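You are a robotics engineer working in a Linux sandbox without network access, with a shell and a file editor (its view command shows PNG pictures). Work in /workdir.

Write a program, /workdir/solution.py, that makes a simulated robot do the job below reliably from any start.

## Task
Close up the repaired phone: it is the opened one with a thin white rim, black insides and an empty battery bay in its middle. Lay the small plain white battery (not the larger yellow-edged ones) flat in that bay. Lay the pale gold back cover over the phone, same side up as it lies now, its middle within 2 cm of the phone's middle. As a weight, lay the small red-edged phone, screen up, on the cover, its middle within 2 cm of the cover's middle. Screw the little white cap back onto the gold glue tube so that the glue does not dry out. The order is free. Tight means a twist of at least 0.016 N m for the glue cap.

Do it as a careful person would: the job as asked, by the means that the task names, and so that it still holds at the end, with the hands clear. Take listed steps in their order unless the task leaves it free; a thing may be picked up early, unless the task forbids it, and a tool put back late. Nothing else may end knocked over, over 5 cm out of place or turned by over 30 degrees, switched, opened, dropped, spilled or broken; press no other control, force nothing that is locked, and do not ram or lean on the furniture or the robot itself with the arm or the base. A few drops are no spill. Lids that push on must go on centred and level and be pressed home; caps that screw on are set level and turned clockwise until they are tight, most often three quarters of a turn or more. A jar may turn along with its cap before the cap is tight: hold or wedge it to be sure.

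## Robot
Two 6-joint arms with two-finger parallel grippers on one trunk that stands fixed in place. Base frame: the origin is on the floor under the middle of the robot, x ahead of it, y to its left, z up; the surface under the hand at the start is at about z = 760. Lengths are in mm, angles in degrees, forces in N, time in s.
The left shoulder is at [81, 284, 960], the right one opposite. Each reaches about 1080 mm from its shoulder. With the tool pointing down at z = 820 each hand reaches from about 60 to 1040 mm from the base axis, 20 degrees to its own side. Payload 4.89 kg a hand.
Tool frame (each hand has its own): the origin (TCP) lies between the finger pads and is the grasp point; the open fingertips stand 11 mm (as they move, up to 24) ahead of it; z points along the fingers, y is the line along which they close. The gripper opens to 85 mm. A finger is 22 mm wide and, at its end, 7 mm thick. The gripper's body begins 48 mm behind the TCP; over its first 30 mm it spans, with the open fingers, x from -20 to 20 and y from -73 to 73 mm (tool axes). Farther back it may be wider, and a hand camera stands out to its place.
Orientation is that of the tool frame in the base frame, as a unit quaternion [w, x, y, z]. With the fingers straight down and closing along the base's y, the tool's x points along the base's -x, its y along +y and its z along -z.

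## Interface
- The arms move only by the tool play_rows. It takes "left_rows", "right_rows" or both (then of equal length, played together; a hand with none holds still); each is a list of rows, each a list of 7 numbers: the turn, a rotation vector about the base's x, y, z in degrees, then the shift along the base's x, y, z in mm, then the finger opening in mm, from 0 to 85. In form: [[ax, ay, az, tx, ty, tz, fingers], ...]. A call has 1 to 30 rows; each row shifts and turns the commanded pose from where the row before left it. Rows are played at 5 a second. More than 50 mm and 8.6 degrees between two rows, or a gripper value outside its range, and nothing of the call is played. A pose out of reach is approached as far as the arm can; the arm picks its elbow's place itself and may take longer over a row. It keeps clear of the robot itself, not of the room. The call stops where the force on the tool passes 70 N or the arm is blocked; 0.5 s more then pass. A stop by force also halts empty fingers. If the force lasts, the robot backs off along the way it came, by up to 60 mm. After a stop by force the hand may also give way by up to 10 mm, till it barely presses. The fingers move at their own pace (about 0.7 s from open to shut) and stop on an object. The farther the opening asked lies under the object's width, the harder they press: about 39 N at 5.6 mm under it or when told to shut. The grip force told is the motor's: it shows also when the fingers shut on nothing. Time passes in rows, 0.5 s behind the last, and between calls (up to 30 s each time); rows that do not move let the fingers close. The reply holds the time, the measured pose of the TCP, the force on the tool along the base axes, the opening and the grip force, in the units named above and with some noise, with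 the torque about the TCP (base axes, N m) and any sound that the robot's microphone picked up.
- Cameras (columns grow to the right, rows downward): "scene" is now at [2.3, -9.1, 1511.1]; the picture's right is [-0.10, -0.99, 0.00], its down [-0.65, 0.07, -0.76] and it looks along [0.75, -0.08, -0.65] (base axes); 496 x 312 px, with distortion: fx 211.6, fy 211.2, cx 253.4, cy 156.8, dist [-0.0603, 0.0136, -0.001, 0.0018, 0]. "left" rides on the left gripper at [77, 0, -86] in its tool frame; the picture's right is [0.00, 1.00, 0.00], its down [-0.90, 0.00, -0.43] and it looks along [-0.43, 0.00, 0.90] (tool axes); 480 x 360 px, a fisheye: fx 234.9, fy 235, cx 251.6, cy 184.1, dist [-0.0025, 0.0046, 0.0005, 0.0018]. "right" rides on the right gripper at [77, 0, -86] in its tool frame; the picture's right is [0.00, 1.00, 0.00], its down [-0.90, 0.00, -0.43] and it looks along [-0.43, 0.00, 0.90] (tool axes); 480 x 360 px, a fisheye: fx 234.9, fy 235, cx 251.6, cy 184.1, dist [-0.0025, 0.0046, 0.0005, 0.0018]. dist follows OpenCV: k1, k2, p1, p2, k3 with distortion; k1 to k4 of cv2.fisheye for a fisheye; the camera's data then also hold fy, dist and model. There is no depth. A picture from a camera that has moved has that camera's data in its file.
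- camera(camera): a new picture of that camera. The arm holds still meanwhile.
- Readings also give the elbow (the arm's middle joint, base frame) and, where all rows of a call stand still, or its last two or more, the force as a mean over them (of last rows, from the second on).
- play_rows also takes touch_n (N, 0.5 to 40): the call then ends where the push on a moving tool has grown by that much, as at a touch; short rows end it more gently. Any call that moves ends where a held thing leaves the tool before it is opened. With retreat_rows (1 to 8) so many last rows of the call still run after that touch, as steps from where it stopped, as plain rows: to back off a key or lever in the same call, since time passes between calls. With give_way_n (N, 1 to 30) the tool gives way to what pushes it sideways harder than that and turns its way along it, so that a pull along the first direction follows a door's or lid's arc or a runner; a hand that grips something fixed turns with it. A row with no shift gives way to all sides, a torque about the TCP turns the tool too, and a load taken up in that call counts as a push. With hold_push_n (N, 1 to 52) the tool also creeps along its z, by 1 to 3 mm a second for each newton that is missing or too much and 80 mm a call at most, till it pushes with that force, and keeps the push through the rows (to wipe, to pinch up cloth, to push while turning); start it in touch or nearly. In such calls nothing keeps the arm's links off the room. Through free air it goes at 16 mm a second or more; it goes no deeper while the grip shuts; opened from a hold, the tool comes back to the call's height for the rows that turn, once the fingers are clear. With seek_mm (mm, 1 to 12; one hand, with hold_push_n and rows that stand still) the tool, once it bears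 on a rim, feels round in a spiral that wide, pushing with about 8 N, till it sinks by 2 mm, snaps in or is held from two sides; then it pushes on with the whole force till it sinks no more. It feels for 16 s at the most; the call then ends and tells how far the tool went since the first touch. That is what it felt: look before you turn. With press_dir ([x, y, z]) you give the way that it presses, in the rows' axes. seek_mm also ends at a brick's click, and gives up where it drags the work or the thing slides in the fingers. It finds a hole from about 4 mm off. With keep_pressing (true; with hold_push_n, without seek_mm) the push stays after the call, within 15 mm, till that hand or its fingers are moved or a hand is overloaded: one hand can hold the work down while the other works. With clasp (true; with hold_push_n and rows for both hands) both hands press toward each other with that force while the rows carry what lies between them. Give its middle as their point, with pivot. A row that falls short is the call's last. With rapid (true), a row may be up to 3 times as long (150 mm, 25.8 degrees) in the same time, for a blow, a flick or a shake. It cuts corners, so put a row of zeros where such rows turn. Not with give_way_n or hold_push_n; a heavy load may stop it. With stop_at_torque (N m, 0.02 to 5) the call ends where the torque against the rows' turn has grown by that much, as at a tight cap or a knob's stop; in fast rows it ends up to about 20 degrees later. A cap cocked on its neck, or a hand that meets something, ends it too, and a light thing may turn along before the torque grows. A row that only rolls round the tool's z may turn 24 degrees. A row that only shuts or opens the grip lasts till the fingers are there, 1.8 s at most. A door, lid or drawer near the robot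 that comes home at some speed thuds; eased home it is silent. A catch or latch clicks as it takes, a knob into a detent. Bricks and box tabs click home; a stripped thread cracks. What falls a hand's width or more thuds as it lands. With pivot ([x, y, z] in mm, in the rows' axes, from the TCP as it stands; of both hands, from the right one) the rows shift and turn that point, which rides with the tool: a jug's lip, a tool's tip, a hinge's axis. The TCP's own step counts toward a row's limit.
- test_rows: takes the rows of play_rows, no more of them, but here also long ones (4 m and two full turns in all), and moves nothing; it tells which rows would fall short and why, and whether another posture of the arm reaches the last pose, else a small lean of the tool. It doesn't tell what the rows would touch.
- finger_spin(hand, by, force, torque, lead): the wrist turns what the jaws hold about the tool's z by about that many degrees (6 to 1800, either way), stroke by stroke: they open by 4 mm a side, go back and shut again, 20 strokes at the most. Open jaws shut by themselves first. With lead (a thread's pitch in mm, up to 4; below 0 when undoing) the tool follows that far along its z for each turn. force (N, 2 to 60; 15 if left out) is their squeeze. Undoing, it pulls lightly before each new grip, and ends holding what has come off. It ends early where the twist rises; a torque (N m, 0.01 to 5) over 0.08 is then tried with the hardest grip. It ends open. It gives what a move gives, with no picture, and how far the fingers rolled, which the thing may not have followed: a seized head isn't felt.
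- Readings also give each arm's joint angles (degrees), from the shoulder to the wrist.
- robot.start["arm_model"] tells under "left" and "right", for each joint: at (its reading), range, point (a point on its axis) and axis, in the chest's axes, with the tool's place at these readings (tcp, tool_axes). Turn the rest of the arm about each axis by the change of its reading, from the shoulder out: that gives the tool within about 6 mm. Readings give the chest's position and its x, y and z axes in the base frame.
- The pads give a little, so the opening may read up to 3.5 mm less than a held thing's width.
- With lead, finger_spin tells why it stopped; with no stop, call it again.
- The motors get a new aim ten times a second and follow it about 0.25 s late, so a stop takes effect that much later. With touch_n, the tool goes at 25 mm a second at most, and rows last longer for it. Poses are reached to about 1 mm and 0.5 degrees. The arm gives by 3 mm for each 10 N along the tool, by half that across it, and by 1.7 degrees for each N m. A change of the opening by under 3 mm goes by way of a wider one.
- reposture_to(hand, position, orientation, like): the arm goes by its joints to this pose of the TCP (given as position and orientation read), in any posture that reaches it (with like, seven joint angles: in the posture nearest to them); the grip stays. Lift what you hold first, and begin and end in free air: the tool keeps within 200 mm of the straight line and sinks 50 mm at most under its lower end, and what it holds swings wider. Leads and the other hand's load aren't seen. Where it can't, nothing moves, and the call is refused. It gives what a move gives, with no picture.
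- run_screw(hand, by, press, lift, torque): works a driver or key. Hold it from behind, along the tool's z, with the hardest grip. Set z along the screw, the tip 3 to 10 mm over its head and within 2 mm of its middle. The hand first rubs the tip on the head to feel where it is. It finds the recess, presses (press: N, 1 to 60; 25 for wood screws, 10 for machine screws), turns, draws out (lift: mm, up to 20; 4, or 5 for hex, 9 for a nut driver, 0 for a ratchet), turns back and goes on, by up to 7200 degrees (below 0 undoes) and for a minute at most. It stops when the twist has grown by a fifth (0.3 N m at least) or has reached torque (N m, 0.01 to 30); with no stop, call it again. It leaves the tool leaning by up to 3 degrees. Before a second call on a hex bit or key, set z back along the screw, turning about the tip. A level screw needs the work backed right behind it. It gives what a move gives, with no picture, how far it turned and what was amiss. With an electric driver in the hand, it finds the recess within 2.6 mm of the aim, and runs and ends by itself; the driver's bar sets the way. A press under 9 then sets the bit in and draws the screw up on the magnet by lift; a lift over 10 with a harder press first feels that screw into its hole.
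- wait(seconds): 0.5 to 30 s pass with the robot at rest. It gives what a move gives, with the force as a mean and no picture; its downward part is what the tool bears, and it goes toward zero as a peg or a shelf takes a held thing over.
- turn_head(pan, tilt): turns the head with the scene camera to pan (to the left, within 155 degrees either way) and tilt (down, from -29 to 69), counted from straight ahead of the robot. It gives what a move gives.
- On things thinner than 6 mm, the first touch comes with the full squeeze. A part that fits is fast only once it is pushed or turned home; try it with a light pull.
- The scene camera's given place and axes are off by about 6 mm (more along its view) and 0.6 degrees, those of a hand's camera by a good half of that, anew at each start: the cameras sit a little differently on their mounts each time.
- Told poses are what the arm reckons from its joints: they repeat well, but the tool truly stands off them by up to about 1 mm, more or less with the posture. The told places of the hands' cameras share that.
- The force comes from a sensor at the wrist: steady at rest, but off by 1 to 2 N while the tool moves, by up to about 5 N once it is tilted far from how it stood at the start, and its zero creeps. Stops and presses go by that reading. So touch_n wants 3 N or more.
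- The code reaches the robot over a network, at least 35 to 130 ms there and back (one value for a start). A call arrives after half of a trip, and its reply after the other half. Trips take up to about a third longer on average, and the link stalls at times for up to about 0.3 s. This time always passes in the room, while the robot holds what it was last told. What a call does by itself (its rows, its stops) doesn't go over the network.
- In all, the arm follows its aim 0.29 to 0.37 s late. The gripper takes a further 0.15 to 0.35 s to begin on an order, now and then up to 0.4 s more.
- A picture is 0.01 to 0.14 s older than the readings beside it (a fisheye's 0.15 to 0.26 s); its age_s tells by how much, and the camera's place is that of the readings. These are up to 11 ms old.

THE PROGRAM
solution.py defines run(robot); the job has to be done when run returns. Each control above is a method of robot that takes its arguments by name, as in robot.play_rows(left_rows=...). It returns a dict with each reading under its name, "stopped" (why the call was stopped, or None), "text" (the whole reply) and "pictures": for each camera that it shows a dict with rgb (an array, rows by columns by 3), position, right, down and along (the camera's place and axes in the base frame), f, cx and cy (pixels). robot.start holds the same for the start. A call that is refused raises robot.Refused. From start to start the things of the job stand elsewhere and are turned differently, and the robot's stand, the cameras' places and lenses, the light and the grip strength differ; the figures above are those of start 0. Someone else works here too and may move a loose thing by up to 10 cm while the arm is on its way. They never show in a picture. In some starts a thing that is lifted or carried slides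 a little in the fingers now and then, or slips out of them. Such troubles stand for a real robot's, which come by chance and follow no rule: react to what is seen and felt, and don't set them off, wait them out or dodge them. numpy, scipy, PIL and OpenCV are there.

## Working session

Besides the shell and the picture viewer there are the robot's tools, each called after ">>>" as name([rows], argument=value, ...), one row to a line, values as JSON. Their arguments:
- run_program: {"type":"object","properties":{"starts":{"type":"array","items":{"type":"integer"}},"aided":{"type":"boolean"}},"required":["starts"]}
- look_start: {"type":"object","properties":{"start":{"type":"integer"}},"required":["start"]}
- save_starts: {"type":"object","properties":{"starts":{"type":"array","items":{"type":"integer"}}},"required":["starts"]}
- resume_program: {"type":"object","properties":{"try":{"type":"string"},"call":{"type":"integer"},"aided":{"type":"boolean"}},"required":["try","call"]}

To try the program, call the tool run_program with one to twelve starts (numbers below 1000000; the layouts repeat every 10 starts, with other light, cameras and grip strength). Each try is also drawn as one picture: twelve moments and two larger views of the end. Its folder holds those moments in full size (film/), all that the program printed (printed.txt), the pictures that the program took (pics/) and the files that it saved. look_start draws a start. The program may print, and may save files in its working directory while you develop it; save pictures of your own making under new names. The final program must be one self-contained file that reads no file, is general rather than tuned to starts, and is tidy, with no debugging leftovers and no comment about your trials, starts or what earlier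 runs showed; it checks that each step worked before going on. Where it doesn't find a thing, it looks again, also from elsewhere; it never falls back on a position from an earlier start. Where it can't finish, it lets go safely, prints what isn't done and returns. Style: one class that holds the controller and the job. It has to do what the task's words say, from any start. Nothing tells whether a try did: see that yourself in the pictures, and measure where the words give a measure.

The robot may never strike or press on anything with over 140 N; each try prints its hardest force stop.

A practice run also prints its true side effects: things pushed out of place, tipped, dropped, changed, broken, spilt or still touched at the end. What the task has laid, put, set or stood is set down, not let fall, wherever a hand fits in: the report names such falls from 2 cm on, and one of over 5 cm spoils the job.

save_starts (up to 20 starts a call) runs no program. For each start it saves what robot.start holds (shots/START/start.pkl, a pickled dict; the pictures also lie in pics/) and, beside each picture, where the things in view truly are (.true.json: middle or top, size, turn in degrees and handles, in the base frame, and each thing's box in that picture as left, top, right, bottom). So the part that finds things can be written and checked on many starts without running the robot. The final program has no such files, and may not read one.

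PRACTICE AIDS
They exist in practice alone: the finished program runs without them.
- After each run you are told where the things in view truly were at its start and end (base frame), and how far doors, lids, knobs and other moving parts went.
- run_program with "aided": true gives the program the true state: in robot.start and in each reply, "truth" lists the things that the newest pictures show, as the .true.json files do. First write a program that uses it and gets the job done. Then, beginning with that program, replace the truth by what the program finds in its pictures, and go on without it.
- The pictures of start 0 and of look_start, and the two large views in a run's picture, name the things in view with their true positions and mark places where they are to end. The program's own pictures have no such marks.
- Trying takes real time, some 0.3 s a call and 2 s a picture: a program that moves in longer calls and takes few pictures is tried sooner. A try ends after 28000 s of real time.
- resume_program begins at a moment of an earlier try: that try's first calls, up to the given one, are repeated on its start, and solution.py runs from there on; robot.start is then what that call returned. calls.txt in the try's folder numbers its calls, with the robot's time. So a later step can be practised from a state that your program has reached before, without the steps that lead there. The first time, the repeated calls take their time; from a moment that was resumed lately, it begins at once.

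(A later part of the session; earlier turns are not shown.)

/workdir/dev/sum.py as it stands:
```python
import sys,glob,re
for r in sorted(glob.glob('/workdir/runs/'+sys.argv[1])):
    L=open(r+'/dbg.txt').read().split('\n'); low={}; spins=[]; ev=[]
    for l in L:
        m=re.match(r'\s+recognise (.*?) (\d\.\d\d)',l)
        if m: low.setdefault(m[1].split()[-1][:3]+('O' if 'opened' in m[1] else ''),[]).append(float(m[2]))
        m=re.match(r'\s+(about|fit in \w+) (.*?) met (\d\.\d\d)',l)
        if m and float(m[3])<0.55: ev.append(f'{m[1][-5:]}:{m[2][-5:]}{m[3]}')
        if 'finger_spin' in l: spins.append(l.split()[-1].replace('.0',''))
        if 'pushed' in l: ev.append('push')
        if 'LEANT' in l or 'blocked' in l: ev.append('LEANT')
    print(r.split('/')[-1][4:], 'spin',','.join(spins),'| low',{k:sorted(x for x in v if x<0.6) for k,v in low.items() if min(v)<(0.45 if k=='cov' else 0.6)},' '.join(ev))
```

>>> run_program(starts=[96,98,99,100,101,102,103,104,105,106,107,108])

```text
start 96: the program ran to its end; ended at 661 s after 324 calls; force stops 0; side effects: none; picture: runs/030_start96/film.png
truly, at the start (base frame, mm): spare battery middle [516.0, 356.0, 762.0], turned 9.0 degrees; battery bay top [855.0, 126.0, 776.0], turned -90.0 degrees; back cover middle [657.0, -4.0, 763.0], turned -90.0 degrees; opened phone middle [874.0, 127.0, 776.0], turned -90.0 degrees; phone middle [558.0, 75.0, 765.0], turned -90.0 degrees; glue tube middle [719.0, -103.0, 769.0], turned -45.0 degrees; glue cap middle [720.0, -230.0, 771.0], turned -90.0 degrees
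truly, at the end (base frame, mm): battery bay top [855.0, 125.0, 776.0], turned -90.0 degrees; back cover middle [873.0, 126.0, 783.0], turned -90.0 degrees; opened phone middle [874.0, 126.0, 776.0], turned -90.0 degrees; phone middle [873.0, 127.0, 786.0], turned -90.0 degrees; glue tube middle [719.0, -102.0, 769.0], turned -45.0 degrees; screw dish middle [715.0, -575.0, 767.0], turned -90.0 degrees; swivel cap middle [824.0, 279.0, 775.0], turned to 0.0 degrees (shut 0.0, open 360.0); screwdriver middle [849.0, 225.0, 775.0], turned -155.0 degrees
truly, parts that move: swivel cap turns from 0 (shut) to 360 (open) degrees: 0 at the start, 0 to 0 on the way, 0 at the end; tweezer leg turns from 0 (shut) to 3 (open) degrees: -0 at the start, -0 to -0 on the way, -0 at the end; wallet flap turns from 178 (shut) to 0 (open) degrees: 0 at the start, 0 to 0 on the way, 0 at the end; power key slides from 0 (shut) to 1 (open) mm: -0 at the start, -0 to -0 on the way, -0 at the end; clamp jaw turns from 0 (shut) to 20 (open) degrees: -0.2 at the start, -0.2 to -0.2 on the way, -0.2 at the end
The battery is not where it was.
The back cover slipped out of the fingers.
The glue cap slipped out of the fingers.
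The glue cap slipped out of the fingers.
While letting go, something slid in the fingers.
All done.
calls 325 t 661.4 cpu 59

start 98: the program ran to its end; ended at 1236 s after 567 calls; force stops 0; side effects: none; picture: runs/030_start98/film.png
truly, at the start (base frame, mm): spare battery middle [514.0, 352.0, 762.0], turned 34.0 degrees; battery bay top [805.0, 126.0, 776.0], turned -90.0 degrees; back cover middle [529.0, -122.0, 763.0], turned -90.0 degrees; opened phone middle [824.0, 127.0, 776.0], turned -90.0 degrees; phone middle [424.0, 80.0, 765.0], turned -90.0 degrees; glue tube middle [669.0, -103.0, 769.0], turned -45.0 degrees; glue cap middle [670.0, -230.0, 771.0], turned -90.0 degrees; wallet flap middle [889.0, -305.0, 773.0], turned to 0.0 degrees (shut 178.0, open 0.0); bit wallet middle [895.0, -202.0, 778.0], turned -93.0 degrees; speaker module middle [761.0, 127.0, 778.0], turned -90.0 degrees; screwdriver middle [799.0, 225.0, 775.0], turned -155.0 degrees; opening strip middle [829.0, -31.0, 772.0], turned -85.0 degrees; tweezer leg middle [839.0, 17.0, 776.0], turned to -0.0 degrees (shut 0.0, open 3.0); screw dish middle [665.0, -575.0, 767.0], turned -90.0 degrees; pointed spudger middle [880.0, -3.0, 775.0], turned -81.0 degrees; dust brush middle [902.0, -12.0, 775.0], turned -82.0 degrees
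truly, at the end (base frame, mm): battery bay top [805.0, 126.0, 776.0], turned -90.0 degrees; back cover middle [825.0, 123.0, 783.0], turned -89.0 degrees; opened phone middle [824.0, 127.0, 776.0], turned -90.0 degrees; phone middle [823.0, 117.0, 789.0], turned -86.0 degrees; glue tube middle [664.0, -107.0, 769.0], turned -45.0 degrees; screw dish middle [665.0, -575.0, 767.0], turned -90.0 degrees; swivel cap middle [774.0, 279.0, 775.0], turned to 0.0 degrees (shut 0.0, open 360.0); screwdriver middle [799.0, 225.0, 775.0], turned -155.0 degrees; temperature dial middle [763.0, -678.0, 790.0], turned to 0.0 degrees (shut 0.0, open 120.0); speaker module middle [761.0, 127.0, 778.0], turned -90.0 degrees; glue cap middle [693.0, -78.0, 769.0], turned 135.0 degrees
truly, parts that move: wallet flap turns from 178 (shut) to 0 (open) degrees: 0 at the start, 0 to 0 on the way, 0 at the end; tweezer leg turns from 0 (shut) to 3 (open) degrees: -0 at the start, -0 to -0 on the way, -0 at the end; temperature dial turns from 0 (shut) to 120 (open) degrees: 0 at the start, 0 to 0 on the way, 0 at the end; swivel cap turns from 0 (shut) to 360 (open) degrees: 0 at the start, 0 to 0.4 on the way, 0 at the end; power key slides from 0 (shut) to 1 (open) mm: -0 at the start, -0 to -0 on the way, -0 at the end
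The back cover slipped out of the fingers.
The back cover slipped out of the fingers.
The red phone slipped out of the fingers.
The glue cap slipped out of the fingers.
While letting go, something slid in the fingers.
The glue cap slipped out of the fingers.
The glue tube is not where it was.
The glue cap slipped out of the fingers.
The glue cap slipped out of the fingers.
The glue cap slipped out of the fingers.
The glue cap slipped out of the fingers.
All done.
calls 568 t 1235.9 cpu 84

start 99: the program ran to its end; ended at 454 s after 194 calls; force stops 0; side effects: none; picture: runs/030_start99/film.png
truly, at the start (base frame, mm): spare battery middle [776.0, 436.0, 762.0], turned -22.0 degrees; battery bay top [905.0, 226.0, 776.0], turned -90.0 degrees; back cover middle [538.0, 233.0, 763.0], turned -90.0 degrees; opened phone middle [924.0, 227.0, 776.0], turned -90.0 degrees; phone middle [635.0, -39.0, 765.0], turned -90.0 degrees; glue tube middle [769.0, -3.0, 769.0], turned -45.0 degrees; glue cap middle [770.0, -130.0, 771.0], turned -90.0 degrees; screwdriver middle [899.0, 325.0, 775.0], turned -155.0 degrees; speaker module middle [861.0, 227.0, 778.0], turned -90.0 degrees; screw dish middle [765.0, -475.0, 767.0], turned -90.0 degrees
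truly, at the end (base frame, mm): battery bay top [905.0, 226.0, 776.0], turned -90.0 degrees; back cover middle [924.0, 226.0, 783.0], turned -90.0 degrees; opened phone middle [924.0, 227.0, 776.0], turned -90.0 degrees; phone middle [924.0, 226.0, 786.0], turned -90.0 degrees; glue tube middle [768.0, -4.0, 769.0], turned -45.0 degrees; screw dish middle [765.0, -475.0, 767.0], turned -90.0 degrees; swivel cap middle [874.0, 379.0, 775.0], turned to 0.0 degrees (shut 0.0, open 360.0); temperature dial middle [863.0, -578.0, 790.0], turned to 0.0 degrees (shut 0.0, open 120.0)
truly, parts that move: temperature dial turns from 0 (shut) to 120 (open) degrees: 0 at the start, 0 to 0 on the way, 0 at the end; tweezer leg turns from 0 (shut) to 3 (open) degrees: -0 at the start, -0 to -0 on the way, -0 at the end; swivel cap turns from 0 (shut) to 360 (open) degrees: 0 at the start, 0 to 0 on the way, 0 at the end; wallet flap turns from 178 (shut) to 0 (open) degrees: 0 at the start, 0 to 0 on the way, 0 at the end
All done.
calls 195 t 454.0 cpu 48

start 100: the program ran to its end; ended at 652 s after 297 calls; force stops 0; side effects: none; picture: runs/030_start100/film.png
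truly, at the start (base frame, mm): spare battery middle [585.0, 361.0, 762.0], turned 72.0 degrees; battery bay top [855.0, 226.0, 776.0], turned -90.0 degrees; back cover middle [721.0, 244.0, 763.0], turned -90.0 degrees; opened phone middle [874.0, 227.0, 776.0], turned -90.0 degrees; phone middle [545.0, -22.0, 765.0], turned -90.0 degrees; glue tube middle [719.0, -3.0, 769.0], turned -45.0 degrees; glue cap middle [720.0, -130.0, 771.0], turned -90.0 degrees; speaker module middle [811.0, 227.0, 778.0], turned -90.0 degrees; screwdriver middle [849.0, 325.0, 775.0], turned -155.0 degrees; board cover middle [918.0, 227.0, 778.0], turned -90.0 degrees
truly, at the end (base frame, mm): battery bay top [855.0, 226.0, 776.0], turned -90.0 degrees; back cover middle [880.0, 228.0, 783.0], turned -93.0 degrees; opened phone middle [874.0, 227.0, 776.0], turned -90.0 degrees; phone middle [879.0, 229.0, 786.0], turned -92.0 degrees; glue tube middle [718.0, -4.0, 769.0], turned -45.0 degrees; screw dish middle [715.0, -475.0, 767.0], turned -90.0 degrees; swivel cap middle [824.0, 379.0, 775.0], turned to 0.0 degrees (shut 0.0, open 360.0); temperature dial middle [813.0, -578.0, 790.0], turned to 0.0 degrees (shut 0.0, open 120.0); screwdriver middle [849.0, 325.0, 775.0], turned -155.0 degrees; speaker module middle [811.0, 227.0, 778.0], turned -90.0 degrees
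truly, parts that move: temperature dial turns from 0 (shut) to 120 (open) degrees: 0 at the start, 0 to 0 on the way, 0 at the end; warming plate switch turns from -12 (shut) to 12 (open) degrees: -12 at the start, -12 to -12 on the way, -12 at the end; tweezer leg turns from 0 (shut) to 3 (open) degrees: -0 at the start, -0 to -0 on the way, -0 at the end; swivel cap turns from 0 (shut) to 360 (open) degrees: 0 at the start, 0 to 0 on the way, 0 at the end; wallet flap turns from 178 (shut) to 0 (open) degrees: 0 at the start, 0 to 0 on the way, 0 at the end; power key slides from 0 (shut) to 1 (open) mm: -0 at the start, -0 to -0 on the way, -0 at the end
The red phone slipped out of the fingers.
The red phone slipped out of the fingers.
The red phone slipped out of the fingers.
The red phone slipped out of the fingers.
The glue cap slipped out of the fingers.
All done.
calls 298 t 651.9 cpu 56

start 101: the program ran to its end; ended at 446 s after 188 calls; force stops 0; side effects: none; picture: runs/030_start101/film.png
truly, at the start (base frame, mm): spare battery middle [600.0, 332.0, 762.0], turned 108.0 degrees; battery bay top [855.0, 126.0, 776.0], turned -90.0 degrees; back cover middle [493.0, 68.0, 763.0], turned -90.0 degrees; opened phone middle [874.0, 127.0, 776.0], turned -90.0 degrees; phone middle [586.0, -61.0, 765.0], turned -90.0 degrees; glue tube middle [719.0, -103.0, 769.0], turned -45.0 degrees; glue cap middle [720.0, -230.0, 771.0], turned -90.0 degrees; speaker module middle [811.0, 127.0, 778.0], turned -90.0 degrees; screwdriver middle [849.0, 225.0, 775.0], turned -155.0 degrees; opening strip middle [879.0, -31.0, 772.0], turned -85.0 degrees; bit wallet middle [945.0, -202.0, 778.0], turned -93.0 degrees; wallet flap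 middle [939.0, -305.0, 773.0], turned to 0.0 degrees (shut 178.0, open 0.0); tweezer leg middle [889.0, 17.0, 776.0], turned to -0.0 degrees (shut 0.0, open 3.0)
truly, at the end (base frame, mm): battery bay top [855.0, 126.0, 776.0], turned -90.0 degrees; back cover middle [874.0, 125.0, 783.0], turned -90.0 degrees; opened phone middle [874.0, 127.0, 776.0], turned -90.0 degrees; phone middle [873.0, 127.0, 786.0], turned -90.0 degrees; glue tube middle [721.0, -103.0, 769.0], turned -45.0 degrees; screw dish middle [715.0, -575.0, 767.0], turned -90.0 degrees; swivel cap middle [824.0, 279.0, 775.0], turned to 0.0 degrees (shut 0.0, open 360.0); screwdriver middle [849.0, 225.0, 775.0], turned -155.0 degrees
truly, parts that move: wallet flap turns from 178 (shut) to 0 (open) degrees: 0 at the start, 0 to 0 on the way, 0 at the end; tweezer leg turns from 0 (shut) to 3 (open) degrees: -0 at the start, -0 to -0 on the way, -0 at the end; swivel cap turns from 0 (shut) to 360 (open) degrees: 0 at the start, 0 to 0 on the way, 0 at the end
All done.
calls 189 t 446.0 cpu 46

start 102: the program ran to its end; ended at 450 s after 184 calls; force stops 0; side effects: none; picture: runs/030_start102/film.png
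truly, at the start (base frame, mm): spare battery middle [516.0, 179.0, 762.0], turned 9.0 degrees; battery bay top [905.0, 126.0, 776.0], turned -90.0 degrees; back cover middle [654.0, 228.0, 763.0], turned -90.0 degrees; opened phone middle [924.0, 127.0, 776.0], turned -90.0 degrees; phone middle [515.0, -4.0, 765.0], turned -90.0 degrees; glue tube middle [769.0, -103.0, 769.0], turned -45.0 degrees; glue cap middle [770.0, -230.0, 771.0], turned -90.0 degrees; screwdriver middle [899.0, 225.0, 775.0], turned -155.0 degrees; speaker module middle [861.0, 127.0, 778.0], turned -90.0 degrees
truly, at the end (base frame, mm): battery bay top [905.0, 126.0, 776.0], turned -90.0 degrees; back cover middle [924.0, 125.0, 783.0], turned -90.0 degrees; opened phone middle [924.0, 127.0, 776.0], turned -90.0 degrees; phone middle [924.0, 126.0, 786.0], turned -90.0 degrees; glue tube middle [770.0, -103.0, 769.0], turned -45.0 degrees; screw dish middle [765.0, -575.0, 767.0], turned -90.0 degrees; swivel cap middle [874.0, 279.0, 775.0], turned to 0.0 degrees (shut 0.0, open 360.0)
truly, parts that move: tweezer leg turns from 0 (shut) to 3 (open) degrees: -0 at the start, -0 to -0 on the way, -0 at the end; swivel cap turns from 0 (shut) to 360 (open) degrees: 0 at the start, 0 to 0 on the way, 0 at the end; wallet flap turns from 178 (shut) to 0 (open) degrees: 0 at the start, 0 to 0 on the way, 0 at the end; power key slides from 0 (shut) to 1 (open) mm: -0 at the start, -0 to -0 on the way, -0 at the end
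All done.
calls 185 t 449.7 cpu 48

start 103: the program ran to its end; ended at 527 s after 234 calls; force stops 0; side effects: none; picture: runs/030_start103/film.png
truly, at the start (base frame, mm): spare battery middle [429.0, 331.0, 762.0], turned -144.0 degrees; battery bay top [805.0, 126.0, 776.0], turned -90.0 degrees; back cover middle [483.0, 57.0, 763.0], turned -90.0 degrees; opened phone middle [824.0, 127.0, 776.0], turned -90.0 degrees; phone middle [553.0, -157.0, 765.0], turned -90.0 degrees; glue tube middle [669.0, -103.0, 769.0], turned -45.0 degrees; glue cap middle [670.0, -230.0, 771.0], turned -90.0 degrees; wallet flap middle [889.0, -305.0, 773.0], turned to 0.0 degrees (shut 178.0, open 0.0); bit wallet middle [895.0, -202.0, 778.0], turned -93.0 degrees; screwdriver middle [799.0, 225.0, 775.0], turned -155.0 degrees; speaker module middle [761.0, 127.0, 778.0], turned -90.0 degrees; opening strip middle [829.0, -31.0, 772.0], turned -85.0 degrees; tweezer leg middle [839.0, 17.0, 776.0], turned to -0.0 degrees (shut 0.0, open 3.0); tweezers middle [848.0, 18.0, 772.0], turned -106.0 degrees; pointed spudger middle [880.0, -3.0, 775.0], turned -81.0 degrees; screw dish middle [665.0, -575.0, 767.0], turned -90.0 degrees
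truly, at the end (base frame, mm): battery bay top [805.0, 126.0, 776.0], turned -90.0 degrees; back cover middle [824.0, 126.0, 783.0], turned -90.0 degrees; opened phone middle [824.0, 127.0, 776.0], turned -90.0 degrees; phone middle [824.0, 127.0, 786.0], turned -90.0 degrees; glue tube middle [666.0, -106.0, 769.0], turned -45.0 degrees; screw dish middle [665.0, -575.0, 767.0], turned -90.0 degrees; swivel cap middle [774.0, 279.0, 775.0], turned to 0.0 degrees (shut 0.0, open 360.0); screwdriver middle [799.0, 225.0, 775.0], turned -155.0 degrees; temperature dial middle [763.0, -678.0, 790.0], turned to 0.0 degrees (shut 0.0, open 120.0); glue cap middle [695.0, -77.0, 769.0], turned 135.0 degrees
truly, parts that move: wallet flap turns from 178 (shut) to 0 (open) degrees: 0 at the start, 0 to 0 on the way, 0 at the end; tweezer leg turns from 0 (shut) to 3 (open) degrees: -0 at the start, -0 to -0 on the way, -0 at the end; temperature dial turns from 0 (shut) to 120 (open) degrees: 0 at the start, 0 to 0 on the way, 0 at the end; swivel cap turns from 0 (shut) to 360 (open) degrees: 0 at the start, 0 to 0 on the way, 0 at the end; power key slides from 0 (shut) to 1 (open) mm: -0 at the start, -0 to -0 on the way, -0 at the end
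The glue cap slipped out of the fingers.
All done.
calls 235 t 527.0 cpu 50

start 104: the program ran to its end; ended at 458 s after 194 calls; force stops 0; side effects: none; picture: runs/030_start104/film.png
truly, at the start (base frame, mm): spare battery middle [614.0, 154.0, 762.0], turned 70.0 degrees; battery bay top [805.0, 126.0, 776.0], turned -90.0 degrees; back cover middle [427.0, 101.0, 763.0], turned -90.0 degrees; opened phone middle [824.0, 127.0, 776.0], turned -90.0 degrees; phone middle [615.0, 62.0, 765.0], turned -90.0 degrees; glue tube middle [669.0, -103.0, 769.0], turned -45.0 degrees; glue cap middle [670.0, -230.0, 771.0], turned -90.0 degrees; screwdriver middle [799.0, 225.0, 775.0], turned -155.0 degrees; speaker module middle [761.0, 127.0, 778.0], turned -90.0 degrees; opening strip middle [829.0, -31.0, 772.0], turned -85.0 degrees; tweezer leg middle [839.0, 17.0, 776.0], turned to -0.0 degrees (shut 0.0, open 3.0); bit wallet middle [895.0, -202.0, 778.0], turned -93.0 degrees; wallet flap middle [889.0, -305.0, 773.0], turned to 0.0 degrees (shut 178.0, open 0.0); pointed spudger middle [880.0, -3.0, 775.0], turned -81.0 degrees; board cover middle [868.0, 127.0, 778.0], turned -90.0 degrees
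truly, at the end (base frame, mm): battery bay top [805.0, 126.0, 776.0], turned -90.0 degrees; back cover middle [824.0, 126.0, 783.0], turned -90.0 degrees; opened phone middle [824.0, 127.0, 776.0], turned -90.0 degrees; phone middle [824.0, 127.0, 786.0], turned -89.0 degrees; glue tube middle [670.0, -102.0, 769.0], turned -45.0 degrees; screw dish middle [665.0, -575.0, 767.0], turned -90.0 degrees; swivel cap middle [774.0, 279.0, 775.0], turned to 0.0 degrees (shut 0.0, open 360.0); screwdriver middle [799.0, 225.0, 775.0], turned -155.0 degrees; temperature dial middle [763.0, -678.0, 790.0], turned to 0.0 degrees (shut 0.0, open 120.0); glue cap middle [699.0, -74.0, 769.0], turned 135.0 degrees
truly, parts that move: tweezer leg turns from 0 (shut) to 3 (open) degrees: -0 at the start, -0 to -0 on the way, -0 at the end; wallet flap turns from 178 (shut) to 0 (open) degrees: 0 at the start, 0 to 0 on the way, 0 at the end; temperature dial turns from 0 (shut) to 120 (open) degrees: 0 at the start, 0 to 0 on the way, 0 at the end; swivel cap turns from 0 (shut) to 360 (open) degrees: 0 at the start, 0 to 0 on the way, 0 at the end; power key slides from 0 (shut) to 1 (open) mm: -0 at the start, -0 to -0 on the way, -0 at the end
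All done.
calls 195 t 457.6 cpu 48

start 105: the program ran to its end; ended at 522 s after 245 calls; force stops 0; side effects: none; picture: runs/030_start105/film.png
truly, at the start (base frame, mm): spare battery middle [469.0, 317.0, 762.0], turned -44.0 degrees; battery bay top [855.0, 226.0, 776.0], turned -90.0 degrees; back cover middle [639.0, 106.0, 763.0], turned -90.0 degrees; opened phone middle [874.0, 227.0, 776.0], turned -90.0 degrees; phone middle [512.0, -36.0, 765.0], turned -90.0 degrees; glue tube middle [719.0, -3.0, 769.0], turned -45.0 degrees; glue cap middle [720.0, -130.0, 771.0], turned -90.0 degrees; screw dish middle [715.0, -475.0, 767.0], turned -90.0 degrees; wallet flap middle [939.0, -205.0, 773.0], turned to 0.0 degrees (shut 178.0, open 0.0); speaker module middle [811.0, 227.0, 778.0], turned -90.0 degrees; bit wallet middle [945.0, -102.0, 778.0], turned -93.0 degrees; screwdriver middle [849.0, 325.0, 775.0], turned -155.0 degrees
truly, at the end (base frame, mm): battery bay top [855.0, 226.0, 776.0], turned -90.0 degrees; back cover middle [873.0, 227.0, 783.0], turned -90.0 degrees; opened phone middle [874.0, 227.0, 776.0], turned -90.0 degrees; phone middle [872.0, 227.0, 786.0], turned -90.0 degrees; glue tube middle [719.0, -2.0, 769.0], turned -45.0 degrees; screw dish middle [715.0, -475.0, 767.0], turned -90.0 degrees; swivel cap middle [824.0, 379.0, 775.0], turned to 0.0 degrees (shut 0.0, open 360.0); screwdriver middle [849.0, 325.0, 775.0], turned -155.0 degrees
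truly, parts that move: wallet flap turns from 178 (shut) to 0 (open) degrees: 0 at the start, 0 to 0 on the way, 0 at the end; temperature dial turns from 0 (shut) to 120 (open) degrees: 0 at the start, 0 to 0 on the way, 0 at the end; warming plate switch turns from -12 (shut) to 12 (open) degrees: -12 at the start, -12 to -12 on the way, -12 at the end; tweezer leg turns from 0 (shut) to 3 (open) degrees: -0 at the start, -0 to -0 on the way, -0 at the end; swivel cap turns from 0 (shut) to 360 (open) degrees: 0 at the start, 0 to 0 on the way, 0 at the end; power key slides from 0 (shut) to 1 (open) mm: -0 at the start, -0 to -0 on the way, -0 at the end
The battery slipped out of the fingers.
The red phone slipped out of the fingers.
While letting go, something slid in the fingers.
All done.
calls 246 t 522.0 cpu 50

start 106: the program ran to its end; ended at 515 s after 255 calls; force stops 0; side effects: none; picture: runs/030_start106/film.png
truly, at the start (base frame, mm): spare battery middle [516.0, 356.0, 762.0], turned 9.0 degrees; battery bay top [855.0, 126.0, 776.0], turned -90.0 degrees; back cover middle [657.0, -4.0, 763.0], turned -90.0 degrees; opened phone middle [874.0, 127.0, 776.0], turned -90.0 degrees; phone middle [558.0, 75.0, 765.0], turned -90.0 degrees; glue tube middle [719.0, -103.0, 769.0], turned -45.0 degrees; glue cap middle [720.0, -230.0, 771.0], turned -90.0 degrees; opening strip middle [879.0, -31.0, 772.0], turned -85.0 degrees; tweezer leg middle [889.0, 17.0, 776.0], turned to -0.0 degrees (shut 0.0, open 3.0); speaker module middle [811.0, 127.0, 778.0], turned -90.0 degrees; tweezers middle [898.0, 18.0, 772.0], turned -106.0 degrees
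truly, at the end (base frame, mm): battery bay top [855.0, 126.0, 776.0], turned -90.0 degrees; back cover middle [874.0, 127.0, 783.0], turned -90.0 degrees; opened phone middle [874.0, 127.0, 776.0], turned -90.0 degrees; phone middle [873.0, 127.0, 786.0], turned -89.0 degrees; glue tube middle [721.0, -102.0, 769.0], turned -45.0 degrees; screw dish middle [715.0, -575.0, 767.0], turned -90.0 degrees; swivel cap middle [824.0, 279.0, 775.0], turned to 0.0 degrees (shut 0.0, open 360.0); screwdriver middle [849.0, 225.0, 775.0], turned -155.0 degrees
truly, parts that move: tweezer leg turns from 0 (shut) to 3 (open) degrees: -0 at the start, -0 to -0 on the way, -0 at the end; swivel cap turns from 0 (shut) to 360 (open) degrees: 0 at the start, 0 to 0 on the way, 0 at the end; wallet flap turns from 178 (shut) to 0 (open) degrees: 0 at the start, 0 to 0 on the way, 0 at the end; power key slides from 0 (shut) to 1 (open) mm: -0 at the start, -0 to -0 on the way, -0 at the end
The battery slipped out of the fingers.
The back cover slipped out of the fingers.
All done.
calls 256 t 514.5 cpu 51

start 107: the program ran to its end; ended at 462 s after 210 calls; force stops 0; side effects: none; picture: runs/030_start107/film.png
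truly, at the start (base frame, mm): spare battery middle [589.0, 187.0, 762.0], turned -32.0 degrees; battery bay top [855.0, 176.0, 776.0], turned -90.0 degrees; back cover middle [563.0, 45.0, 763.0], turned -90.0 degrees; opened phone middle [874.0, 177.0, 776.0], turned -90.0 degrees; phone middle [602.0, -47.0, 765.0], turned -90.0 degrees; glue tube middle [719.0, -53.0, 769.0], turned -45.0 degrees; glue cap middle [720.0, -180.0, 771.0], turned -90.0 degrees; screw dish middle [715.0, -525.0, 767.0], turned -90.0 degrees; speaker module middle [811.0, 177.0, 778.0], turned -90.0 degrees; wallet flap middle [939.0, -255.0, 773.0], turned to 0.0 degrees (shut 178.0, open 0.0); screwdriver middle [849.0, 275.0, 775.0], turned -155.0 degrees; bit wallet middle [945.0, -152.0, 778.0], turned -93.0 degrees; opening strip middle [879.0, 19.0, 772.0], turned -85.0 degrees
truly, at the end (base frame, mm): battery bay top [855.0, 176.0, 776.0], turned -90.0 degrees; back cover middle [874.0, 176.0, 783.0], turned -90.0 degrees; opened phone middle [874.0, 177.0, 776.0], turned -90.0 degrees; phone middle [874.0, 177.0, 786.0], turned -90.0 degrees; glue tube middle [720.0, -52.0, 769.0], turned -45.0 degrees; screw dish middle [715.0, -525.0, 767.0], turned -90.0 degrees; swivel cap middle [824.0, 329.0, 775.0], turned to 0.0 degrees (shut 0.0, open 360.0); screwdriver middle [849.0, 275.0, 775.0], turned -155.0 degrees; temperature dial middle [813.0, -628.0, 790.0], turned to 0.0 degrees (shut 0.0, open 120.0)
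truly, parts that move: wallet flap turns from 178 (shut) to 0 (open) degrees: 0 at the start, 0 to 0 on the way, 0 at the end; temperature dial turns from 0 (shut) to 120 (open) degrees: 0 at the start, 0 to 0 on the way, 0 at the end; tweezer leg turns from 0 (shut) to 3 (open) degrees: -0 at the start, -0 to -0 on the way, -0 at the end; swivel cap turns from 0 (shut) to 360 (open) degrees: 0 at the start, 0 to 0 on the way, 0 at the end; power key slides from 0 (shut) to 1 (open) mm: -0 at the start, -0 to -0 on the way, -0 at the end
The battery is not where it was.
All done.
calls 211 t 461.6 cpu 46

start 108: the program ran to its end; ended at 464 s after 210 calls; force stops 0; side effects: none; picture: runs/030_start108/film.png
truly, at the start (base frame, mm): spare battery middle [514.0, 352.0, 762.0], turned 34.0 degrees; battery bay top [805.0, 126.0, 776.0], turned -90.0 degrees; back cover middle [529.0, -122.0, 763.0], turned -90.0 degrees; opened phone middle [824.0, 127.0, 776.0], turned -90.0 degrees; phone middle [424.0, 80.0, 765.0], turned -90.0 degrees; glue tube middle [669.0, -103.0, 769.0], turned -45.0 degrees; glue cap middle [670.0, -230.0, 771.0], turned -90.0 degrees; screwdriver middle [799.0, 225.0, 775.0], turned -155.0 degrees; speaker module middle [761.0, 127.0, 778.0], turned -90.0 degrees; bit wallet middle [895.0, -202.0, 778.0], turned -93.0 degrees; opening strip middle [829.0, -31.0, 772.0], turned -85.0 degrees; wallet flap middle [889.0, -305.0, 773.0], turned to 0.0 degrees (shut 178.0, open 0.0); backless phone middle [928.0, 301.0, 783.0], turned -87.0 degrees; long phone frame middle [927.0, 299.0, 775.0], turned -85.0 degrees; tweezer leg middle [839.0, 17.0, 776.0], turned to -0.0 degrees (shut 0.0, open 3.0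); tweezers middle [848.0, 18.0, 772.0], turned -106.0 degrees
truly, at the end (base frame, mm): battery bay top [805.0, 126.0, 776.0], turned -90.0 degrees; back cover middle [824.0, 126.0, 783.0], turned -90.0 degrees; opened phone middle [824.0, 127.0, 776.0], turned -90.0 degrees; phone middle [824.0, 128.0, 786.0], turned -89.0 degrees; glue tube middle [669.0, -104.0, 769.0], turned -44.0 degrees; screw dish middle [665.0, -575.0, 767.0], turned -90.0 degrees; swivel cap middle [774.0, 279.0, 775.0], turned to 0.0 degrees (shut 0.0, open 360.0); screwdriver middle [799.0, 225.0, 775.0], turned -155.0 degrees; temperature dial middle [763.0, -678.0, 790.0], turned to 0.0 degrees (shut 0.0, open 120.0); glue cap middle [698.0, -75.0, 769.0], turned 136.0 degrees
truly, parts that move: wallet flap turns from 178 (shut) to 0 (open) degrees: 0 at the start, 0 to 0 on the way, 0 at the end; tweezer leg turns from 0 (shut) to 3 (open) degrees: -0 at the start, -0 to -0 on the way, -0 at the end; swivel cap turns from 0 (shut) to 360 (open) degrees: 0 at the start, 0 to 0 on the way, 0 at the end; temperature dial turns from 0 (shut) to 120 (open) degrees: 0 at the start, 0 to 0 on the way, 0 at the end; power key slides from 0 (shut) to 1 (open) mm: -0 at the start, -0 to -0 on the way, -0 at the end
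All done.
calls 211 t 464.0 cpu 50
```

```bash
cd /workdir
python3 dev/sum.py '030*' | cut -c1-220; sed -n '/picked red phone/,$p' runs/030_start98/dbg.txt | grep -v -E '\] lower|\] rise|set down goal' | cut -c1-120 | head -90
```

```text
start100 spin 351,1,0 | low {} 
start101 spin 350,1,1 | low {} 
start102 spin 352,1,1 | low {} 
start103 spin 344,1,1 | low {} 
start104 spin 352,1,9 | low {} 
start105 spin 358,1,1 | low {} 
start106 spin 353,1,1 | low {'bat': [0.26, 0.26, 0.26]} 
start107 spin 350,1,0 | low {'bat': [0.58], 'cov': [0.44, 0.52]} about:ttery0.36
start108 spin 344,1,6 | low {} 
start96 spin 356,1,1 | low {'cap': [0.17, 0.17, 0.19]} about:ttery0.21
start98 spin 340,1,0 | low {'bat': [0.28], 'cap': [0.53]} 
start99 spin 362,1,1 | low {} 
[167] picked red phone left [ -4.    0.   20.2 180.    0.  180. ] open 62.1 F 28.5 tool [ 420.4   80.3  780.5 -179.8   -
  [169] t=312.0 play_rows: stopped in row 14 (left hand): the held thing left the tool; the commanded pose is now the 
  recognise red phone 0.76 [822.7 117.  784.3   4.    0.5  -4.5]
  recognise red phone 0.76 [822.7 117.  784.3   4.    0.5  -4.5]
  recognise back cover 0.47 [822.5 123.1 781.2   1.2   0.    0. ]
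  recognise glue tube 0.83 [ 668.7 -102.8  760.3   45.1    0.     0. ]
  recognise glue cap 0.80 [ 669.5 -228.8  760.    29.1    0.     0. ]
  about glue cap met 0.87 d=[-0.3  0.  -0.   0.   0.  -0. ]
[191] picked glue cap right [ -0.   0.  31. 150.   0. 180.] open 10.3 F 14.0 tool [ 669.1 -228.8  790.5  179.     0.2 -1
  about glue tube met 0.78 d=[-0.8 -0.4  0.2  0.   0.  -0. ]
[203] picked glue tube left [ 10.   -0.   24.3  -0.    0.  180. ] open 22.3 F 17.1 tool [675.6 -96.5 784.4  45.2  -0.  1
  about glue tube met 0.80 d=[ 0.4 -0.4  0.1 -0.7  0.2  0.3]
  about glue tube met 0.76 d=[-6.1  0.  -0.1  0.4  1.8 -0. ]
[209] find_neck TROUBLE the glue cap slipped out of the fingers
  [210] t=396.2 play_rows: stopped in row 2 (right hand): the held thing left the tool; the commanded pose is now the 
  recognise glue tube 0.78 [ 667.1 -104.   760.3   45.4    0.     0. ]
  recognise glue cap 0.81 [ 559.4 -258.4  760.1   61.5    0.     0. ]
  about glue cap met 0.78 d=[ 0.3 -0.1 -0.  -0.   0.  -0. ]
[242] picked glue cap right [ -0.   0.  31. 120.   0. 180.] open 10.3 F 14.3 tool [ 559.9 -258.4  790.6 -178.4    0.  -1
  about glue tube met 0.78 d=[-0.5 -0.5  0.2 -0.1  0.   0. ]
[254] picked glue tube left [ 10.   -0.   24.3  -0.    0.  180. ] open 22.3 F 16.7 tool [674.2 -98.1 784.3  45.4   0.  1
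  about glue tube met 0.81 d=[-3.7 -0.  -0.6 -0.5  2.5  0.1]
  about glue tube met 0.74 d=[-0.8 -0.3  0.3  0.3 -0.  -0.1]
  [260] t=504.6 play_rows: stopped in row 18 (right hand): the held thing left the tool; the commanded pose is now th 
[261] find_neck TROUBLE the glue cap slipped out of the fingers
  recognise glue tube 0.81 [ 669.2 -101.7  760.3   45.1    0.     0. ]
  recognise glue cap 0.84 [ 560.7 -259.6  760.  -176.6    0.     0. ]
  about glue cap met 0.72 d=[ 0.  -0.2 -0.   0.   0.  -0. ]
[289] picked glue cap right [  0.  -0.  31.  -0.   0. 180.] open 9.9 F 18.3 tool [ 560.6 -259.5  790.2 -176.6    0.2 -18
  about glue tube met 0.65 d=[ 7.1 -0.2  0.1 -0.3  0.   0. ]
[298] pick TROUBLE the glue tube is not where it was
  recognise glue tube 0.78 [ 669.7 -101.4  760.3   45.5    0.     0. ]
  recognise glue cap 0.96 [ 560.5 -219.4  760.   179.2    0.     0. ]
  about glue cap met 0.78 d=[-0.1 -0.  -0.   0.1  0.   0.1]
[328] picked glue cap right [  0.  -0.  31.  -0.   0. 180.] open 9.7 F 11.5 tool [ 560.5 -219.5  790.5  179.1    0.3  18
  recognise glue tube 0.77 [ 669.6 -101.4  759.8   45.5    0.     0. ]
  recognise glue cap 0.97 [ 561.  -217.1  760.1  179.1    0.     0. ]
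  about glue cap met 0.80 d=[-0.   0.1 -0.   0.1 -0.   0.1]
[347] picked glue cap right [  0.  -0.  31.  -0.   0. 180.] open 9.7 F 18.9 tool [ 560.9 -216.9  790.9  178.9   -0.1 -17
  about glue tube met 0.78 d=[-1.2 -0.   0.2 -0.5  0.   0. ]
[359] picked glue tube left [ 10.   -0.   24.3  -0.    0.  180. ] open 22.3 F 16.9 tool [675.6 -95.7 784.4  45.   -0.  1
  about glue tube met 0.80 d=[-0.9 -0.3  1.6 -0.4  1.4  0.2]
  about glue tube met 0.75 d=[-1.7 -0.  -0.2  0.1  0.1 -0. ]
  [365] t=731.3 play_rows: stopped in row 15 (right hand): the held thing left the tool; the commanded pose is now th 
[366] find_neck TROUBLE the glue cap slipped out of the fingers
  recognise glue tube 0.83 [ 664.8 -105.4  760.2   45.     0.     0. ]
  recognise glue cap 0.80 [ 560.8 -258.7  760.1  -80.4    0.     0. ]
  about glue cap met 0.55 d=[ 0.1 -0.5 -0.   0.  -0.  -0. ]
[394] picked glue cap right [ -0.  -0.  31. -90.   0. 180.] open 9.7 F 10.1 tool [ 560.2 -258.6  790.9 -170.7   -0.3  18
  about glue tube met 0.78 d=[-0.6 -0.5  0.1  0.3  0.1 -0. ]
[403] picked glue tube left [ 10.   -0.   24.3  -0.    0.  180. ] open 22.8 F 17.0 tool [ 671.7  -99.3  784.7   45.2   -
  about glue tube met 0.81 d=[-0.  -0.4  1.8 -0.5  1.2  0.3]
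  about glue tube met 0.72 d=[-5.1  0.  -1.3  0.3  0.4  0. ]
  [410] t=834.5 play_rows: stopped in row 8 (right hand): the held thing left the tool; the commanded pose is now the 
[411] find_neck TROUBLE the glue cap slipped out of the fingers
  recognise glue tube 0.86 [ 669.6 -101.3  760.2   45.4    0.     0. ]
  recognise glue cap 0.53 [ 547.2 -131.1  765.8   75.4   86.6  180. ]
  recognise glue cap 0.75 [ 545.8 -130.5  767.4   75.6   86.6  180. ]
  about glue cap met 0.62 d=[ 4.1 -1.4 -0.1  0.  -0.  -0. ]
[445] picked glue cap right [-18.7   0.   24.1 180.   38.4 180. ] open 9.2 F 9.8 tool [ 538.7 -154.2  783.4   75.9  -55.
  recognise glue tube 0.80 [ 669.8 -100.8  760.1   45.6    0.     0. ]
  recognise glue cap 0.94 [ 560.3 -112.2  759.9   21.7    0.     0. ]
  about glue cap met 0.61 d=[-0.1  0.4  0.  -0.  -0.   0. ]
[472] picked glue cap right [ -0.   0.  31. 180.   0. 180.] open 10.3 F 14.2 tool [ 560.2 -112.1  790.7 -158.2   -0.2  1
  about glue tube met 0.80 d=[-1.4 -0.4  0.2 -0.3  0.   0. ]
[482] picked glue tube left [ 10.   -0.   24.3  -0.    0.  180. ] open 22.3 F 17.2 tool [ 676.5  -95.3  784.4   45.6    
  about glue tube met 0.75 d=[ 0.9 -0.3  0.8 -0.2  0.5  0.1]
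  about glue tube met 0.75 d=[-0.9  0.   0.3  0.1 -0.2 -0. ]
  [488] t=1004.3 play_rows: stopped in row 8 (right hand): the held thing left the tool; the commanded pose is now the 
[489] find_neck TROUBLE the glue cap slipped out of the fingers
  recognise glue tube 0.79 [ 667.7 -102.5  760.4   45.3    0.     0. ]
  recognise glue cap 0.86 [ 559.4 -260.1  760.    71.6    0.     0. ]
  about glue cap met 0.61 d=[ 0. -0. -0. -0. -0.  0.]
[516] picked glue cap right [ -0.   0.  31. 120.   0. 180.] open 9.7 F 10.8 tool [ 559.1 -260.4  790.6 -168.5   -0.4  17
  about glue tube met 0.84 d=[-0.8 -0.3  0.2  0.1  0.1  0. ]
[528] picked glue tube left [ 10.   -0.   24.3  -0.    0.  180. ] open 22.3 F 14.3 tool [674.4 -96.  784.4  45.2   0.  1
  about glue tube met 0.81 d=[ 2.  -0.3  1.5 -0.3 -0.3  0.3]
  about glue tube met 0.75 d=[-1.9 -0.1  0.1  0.1  0.4  0.1]
  about nozzle met 0.83 d=[-2.  -1.1  0.3  0.   0.   0. ]
[538] neck [524.4  37.6 880.5]
  [545] t=1164.4 finger_spin: the twist at the wrist rose to the torque asked for 340.0
  [546] t=1176.4 finger_spin: the twist at the wrist rose to the torque asked for 1.0
  [547] t=1188.4 finger_spin: the twist at the wrist rose to the torque asked for 0.0
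  recognise glue tube 0.79 [ 663.6 -107.3  760.2   44.7    0.     0. ]
  recognise glue tube 0.79 [ 663.6 -107.3  760.2   44.7    0.     0. ]
  recognise red phone 0.79 [822.5 116.6 784.5   4.1  -0.1  -3.8]
  recognise back cover 0.46 [825.5 122.7 780.6   1.2   0.    0. ]
```

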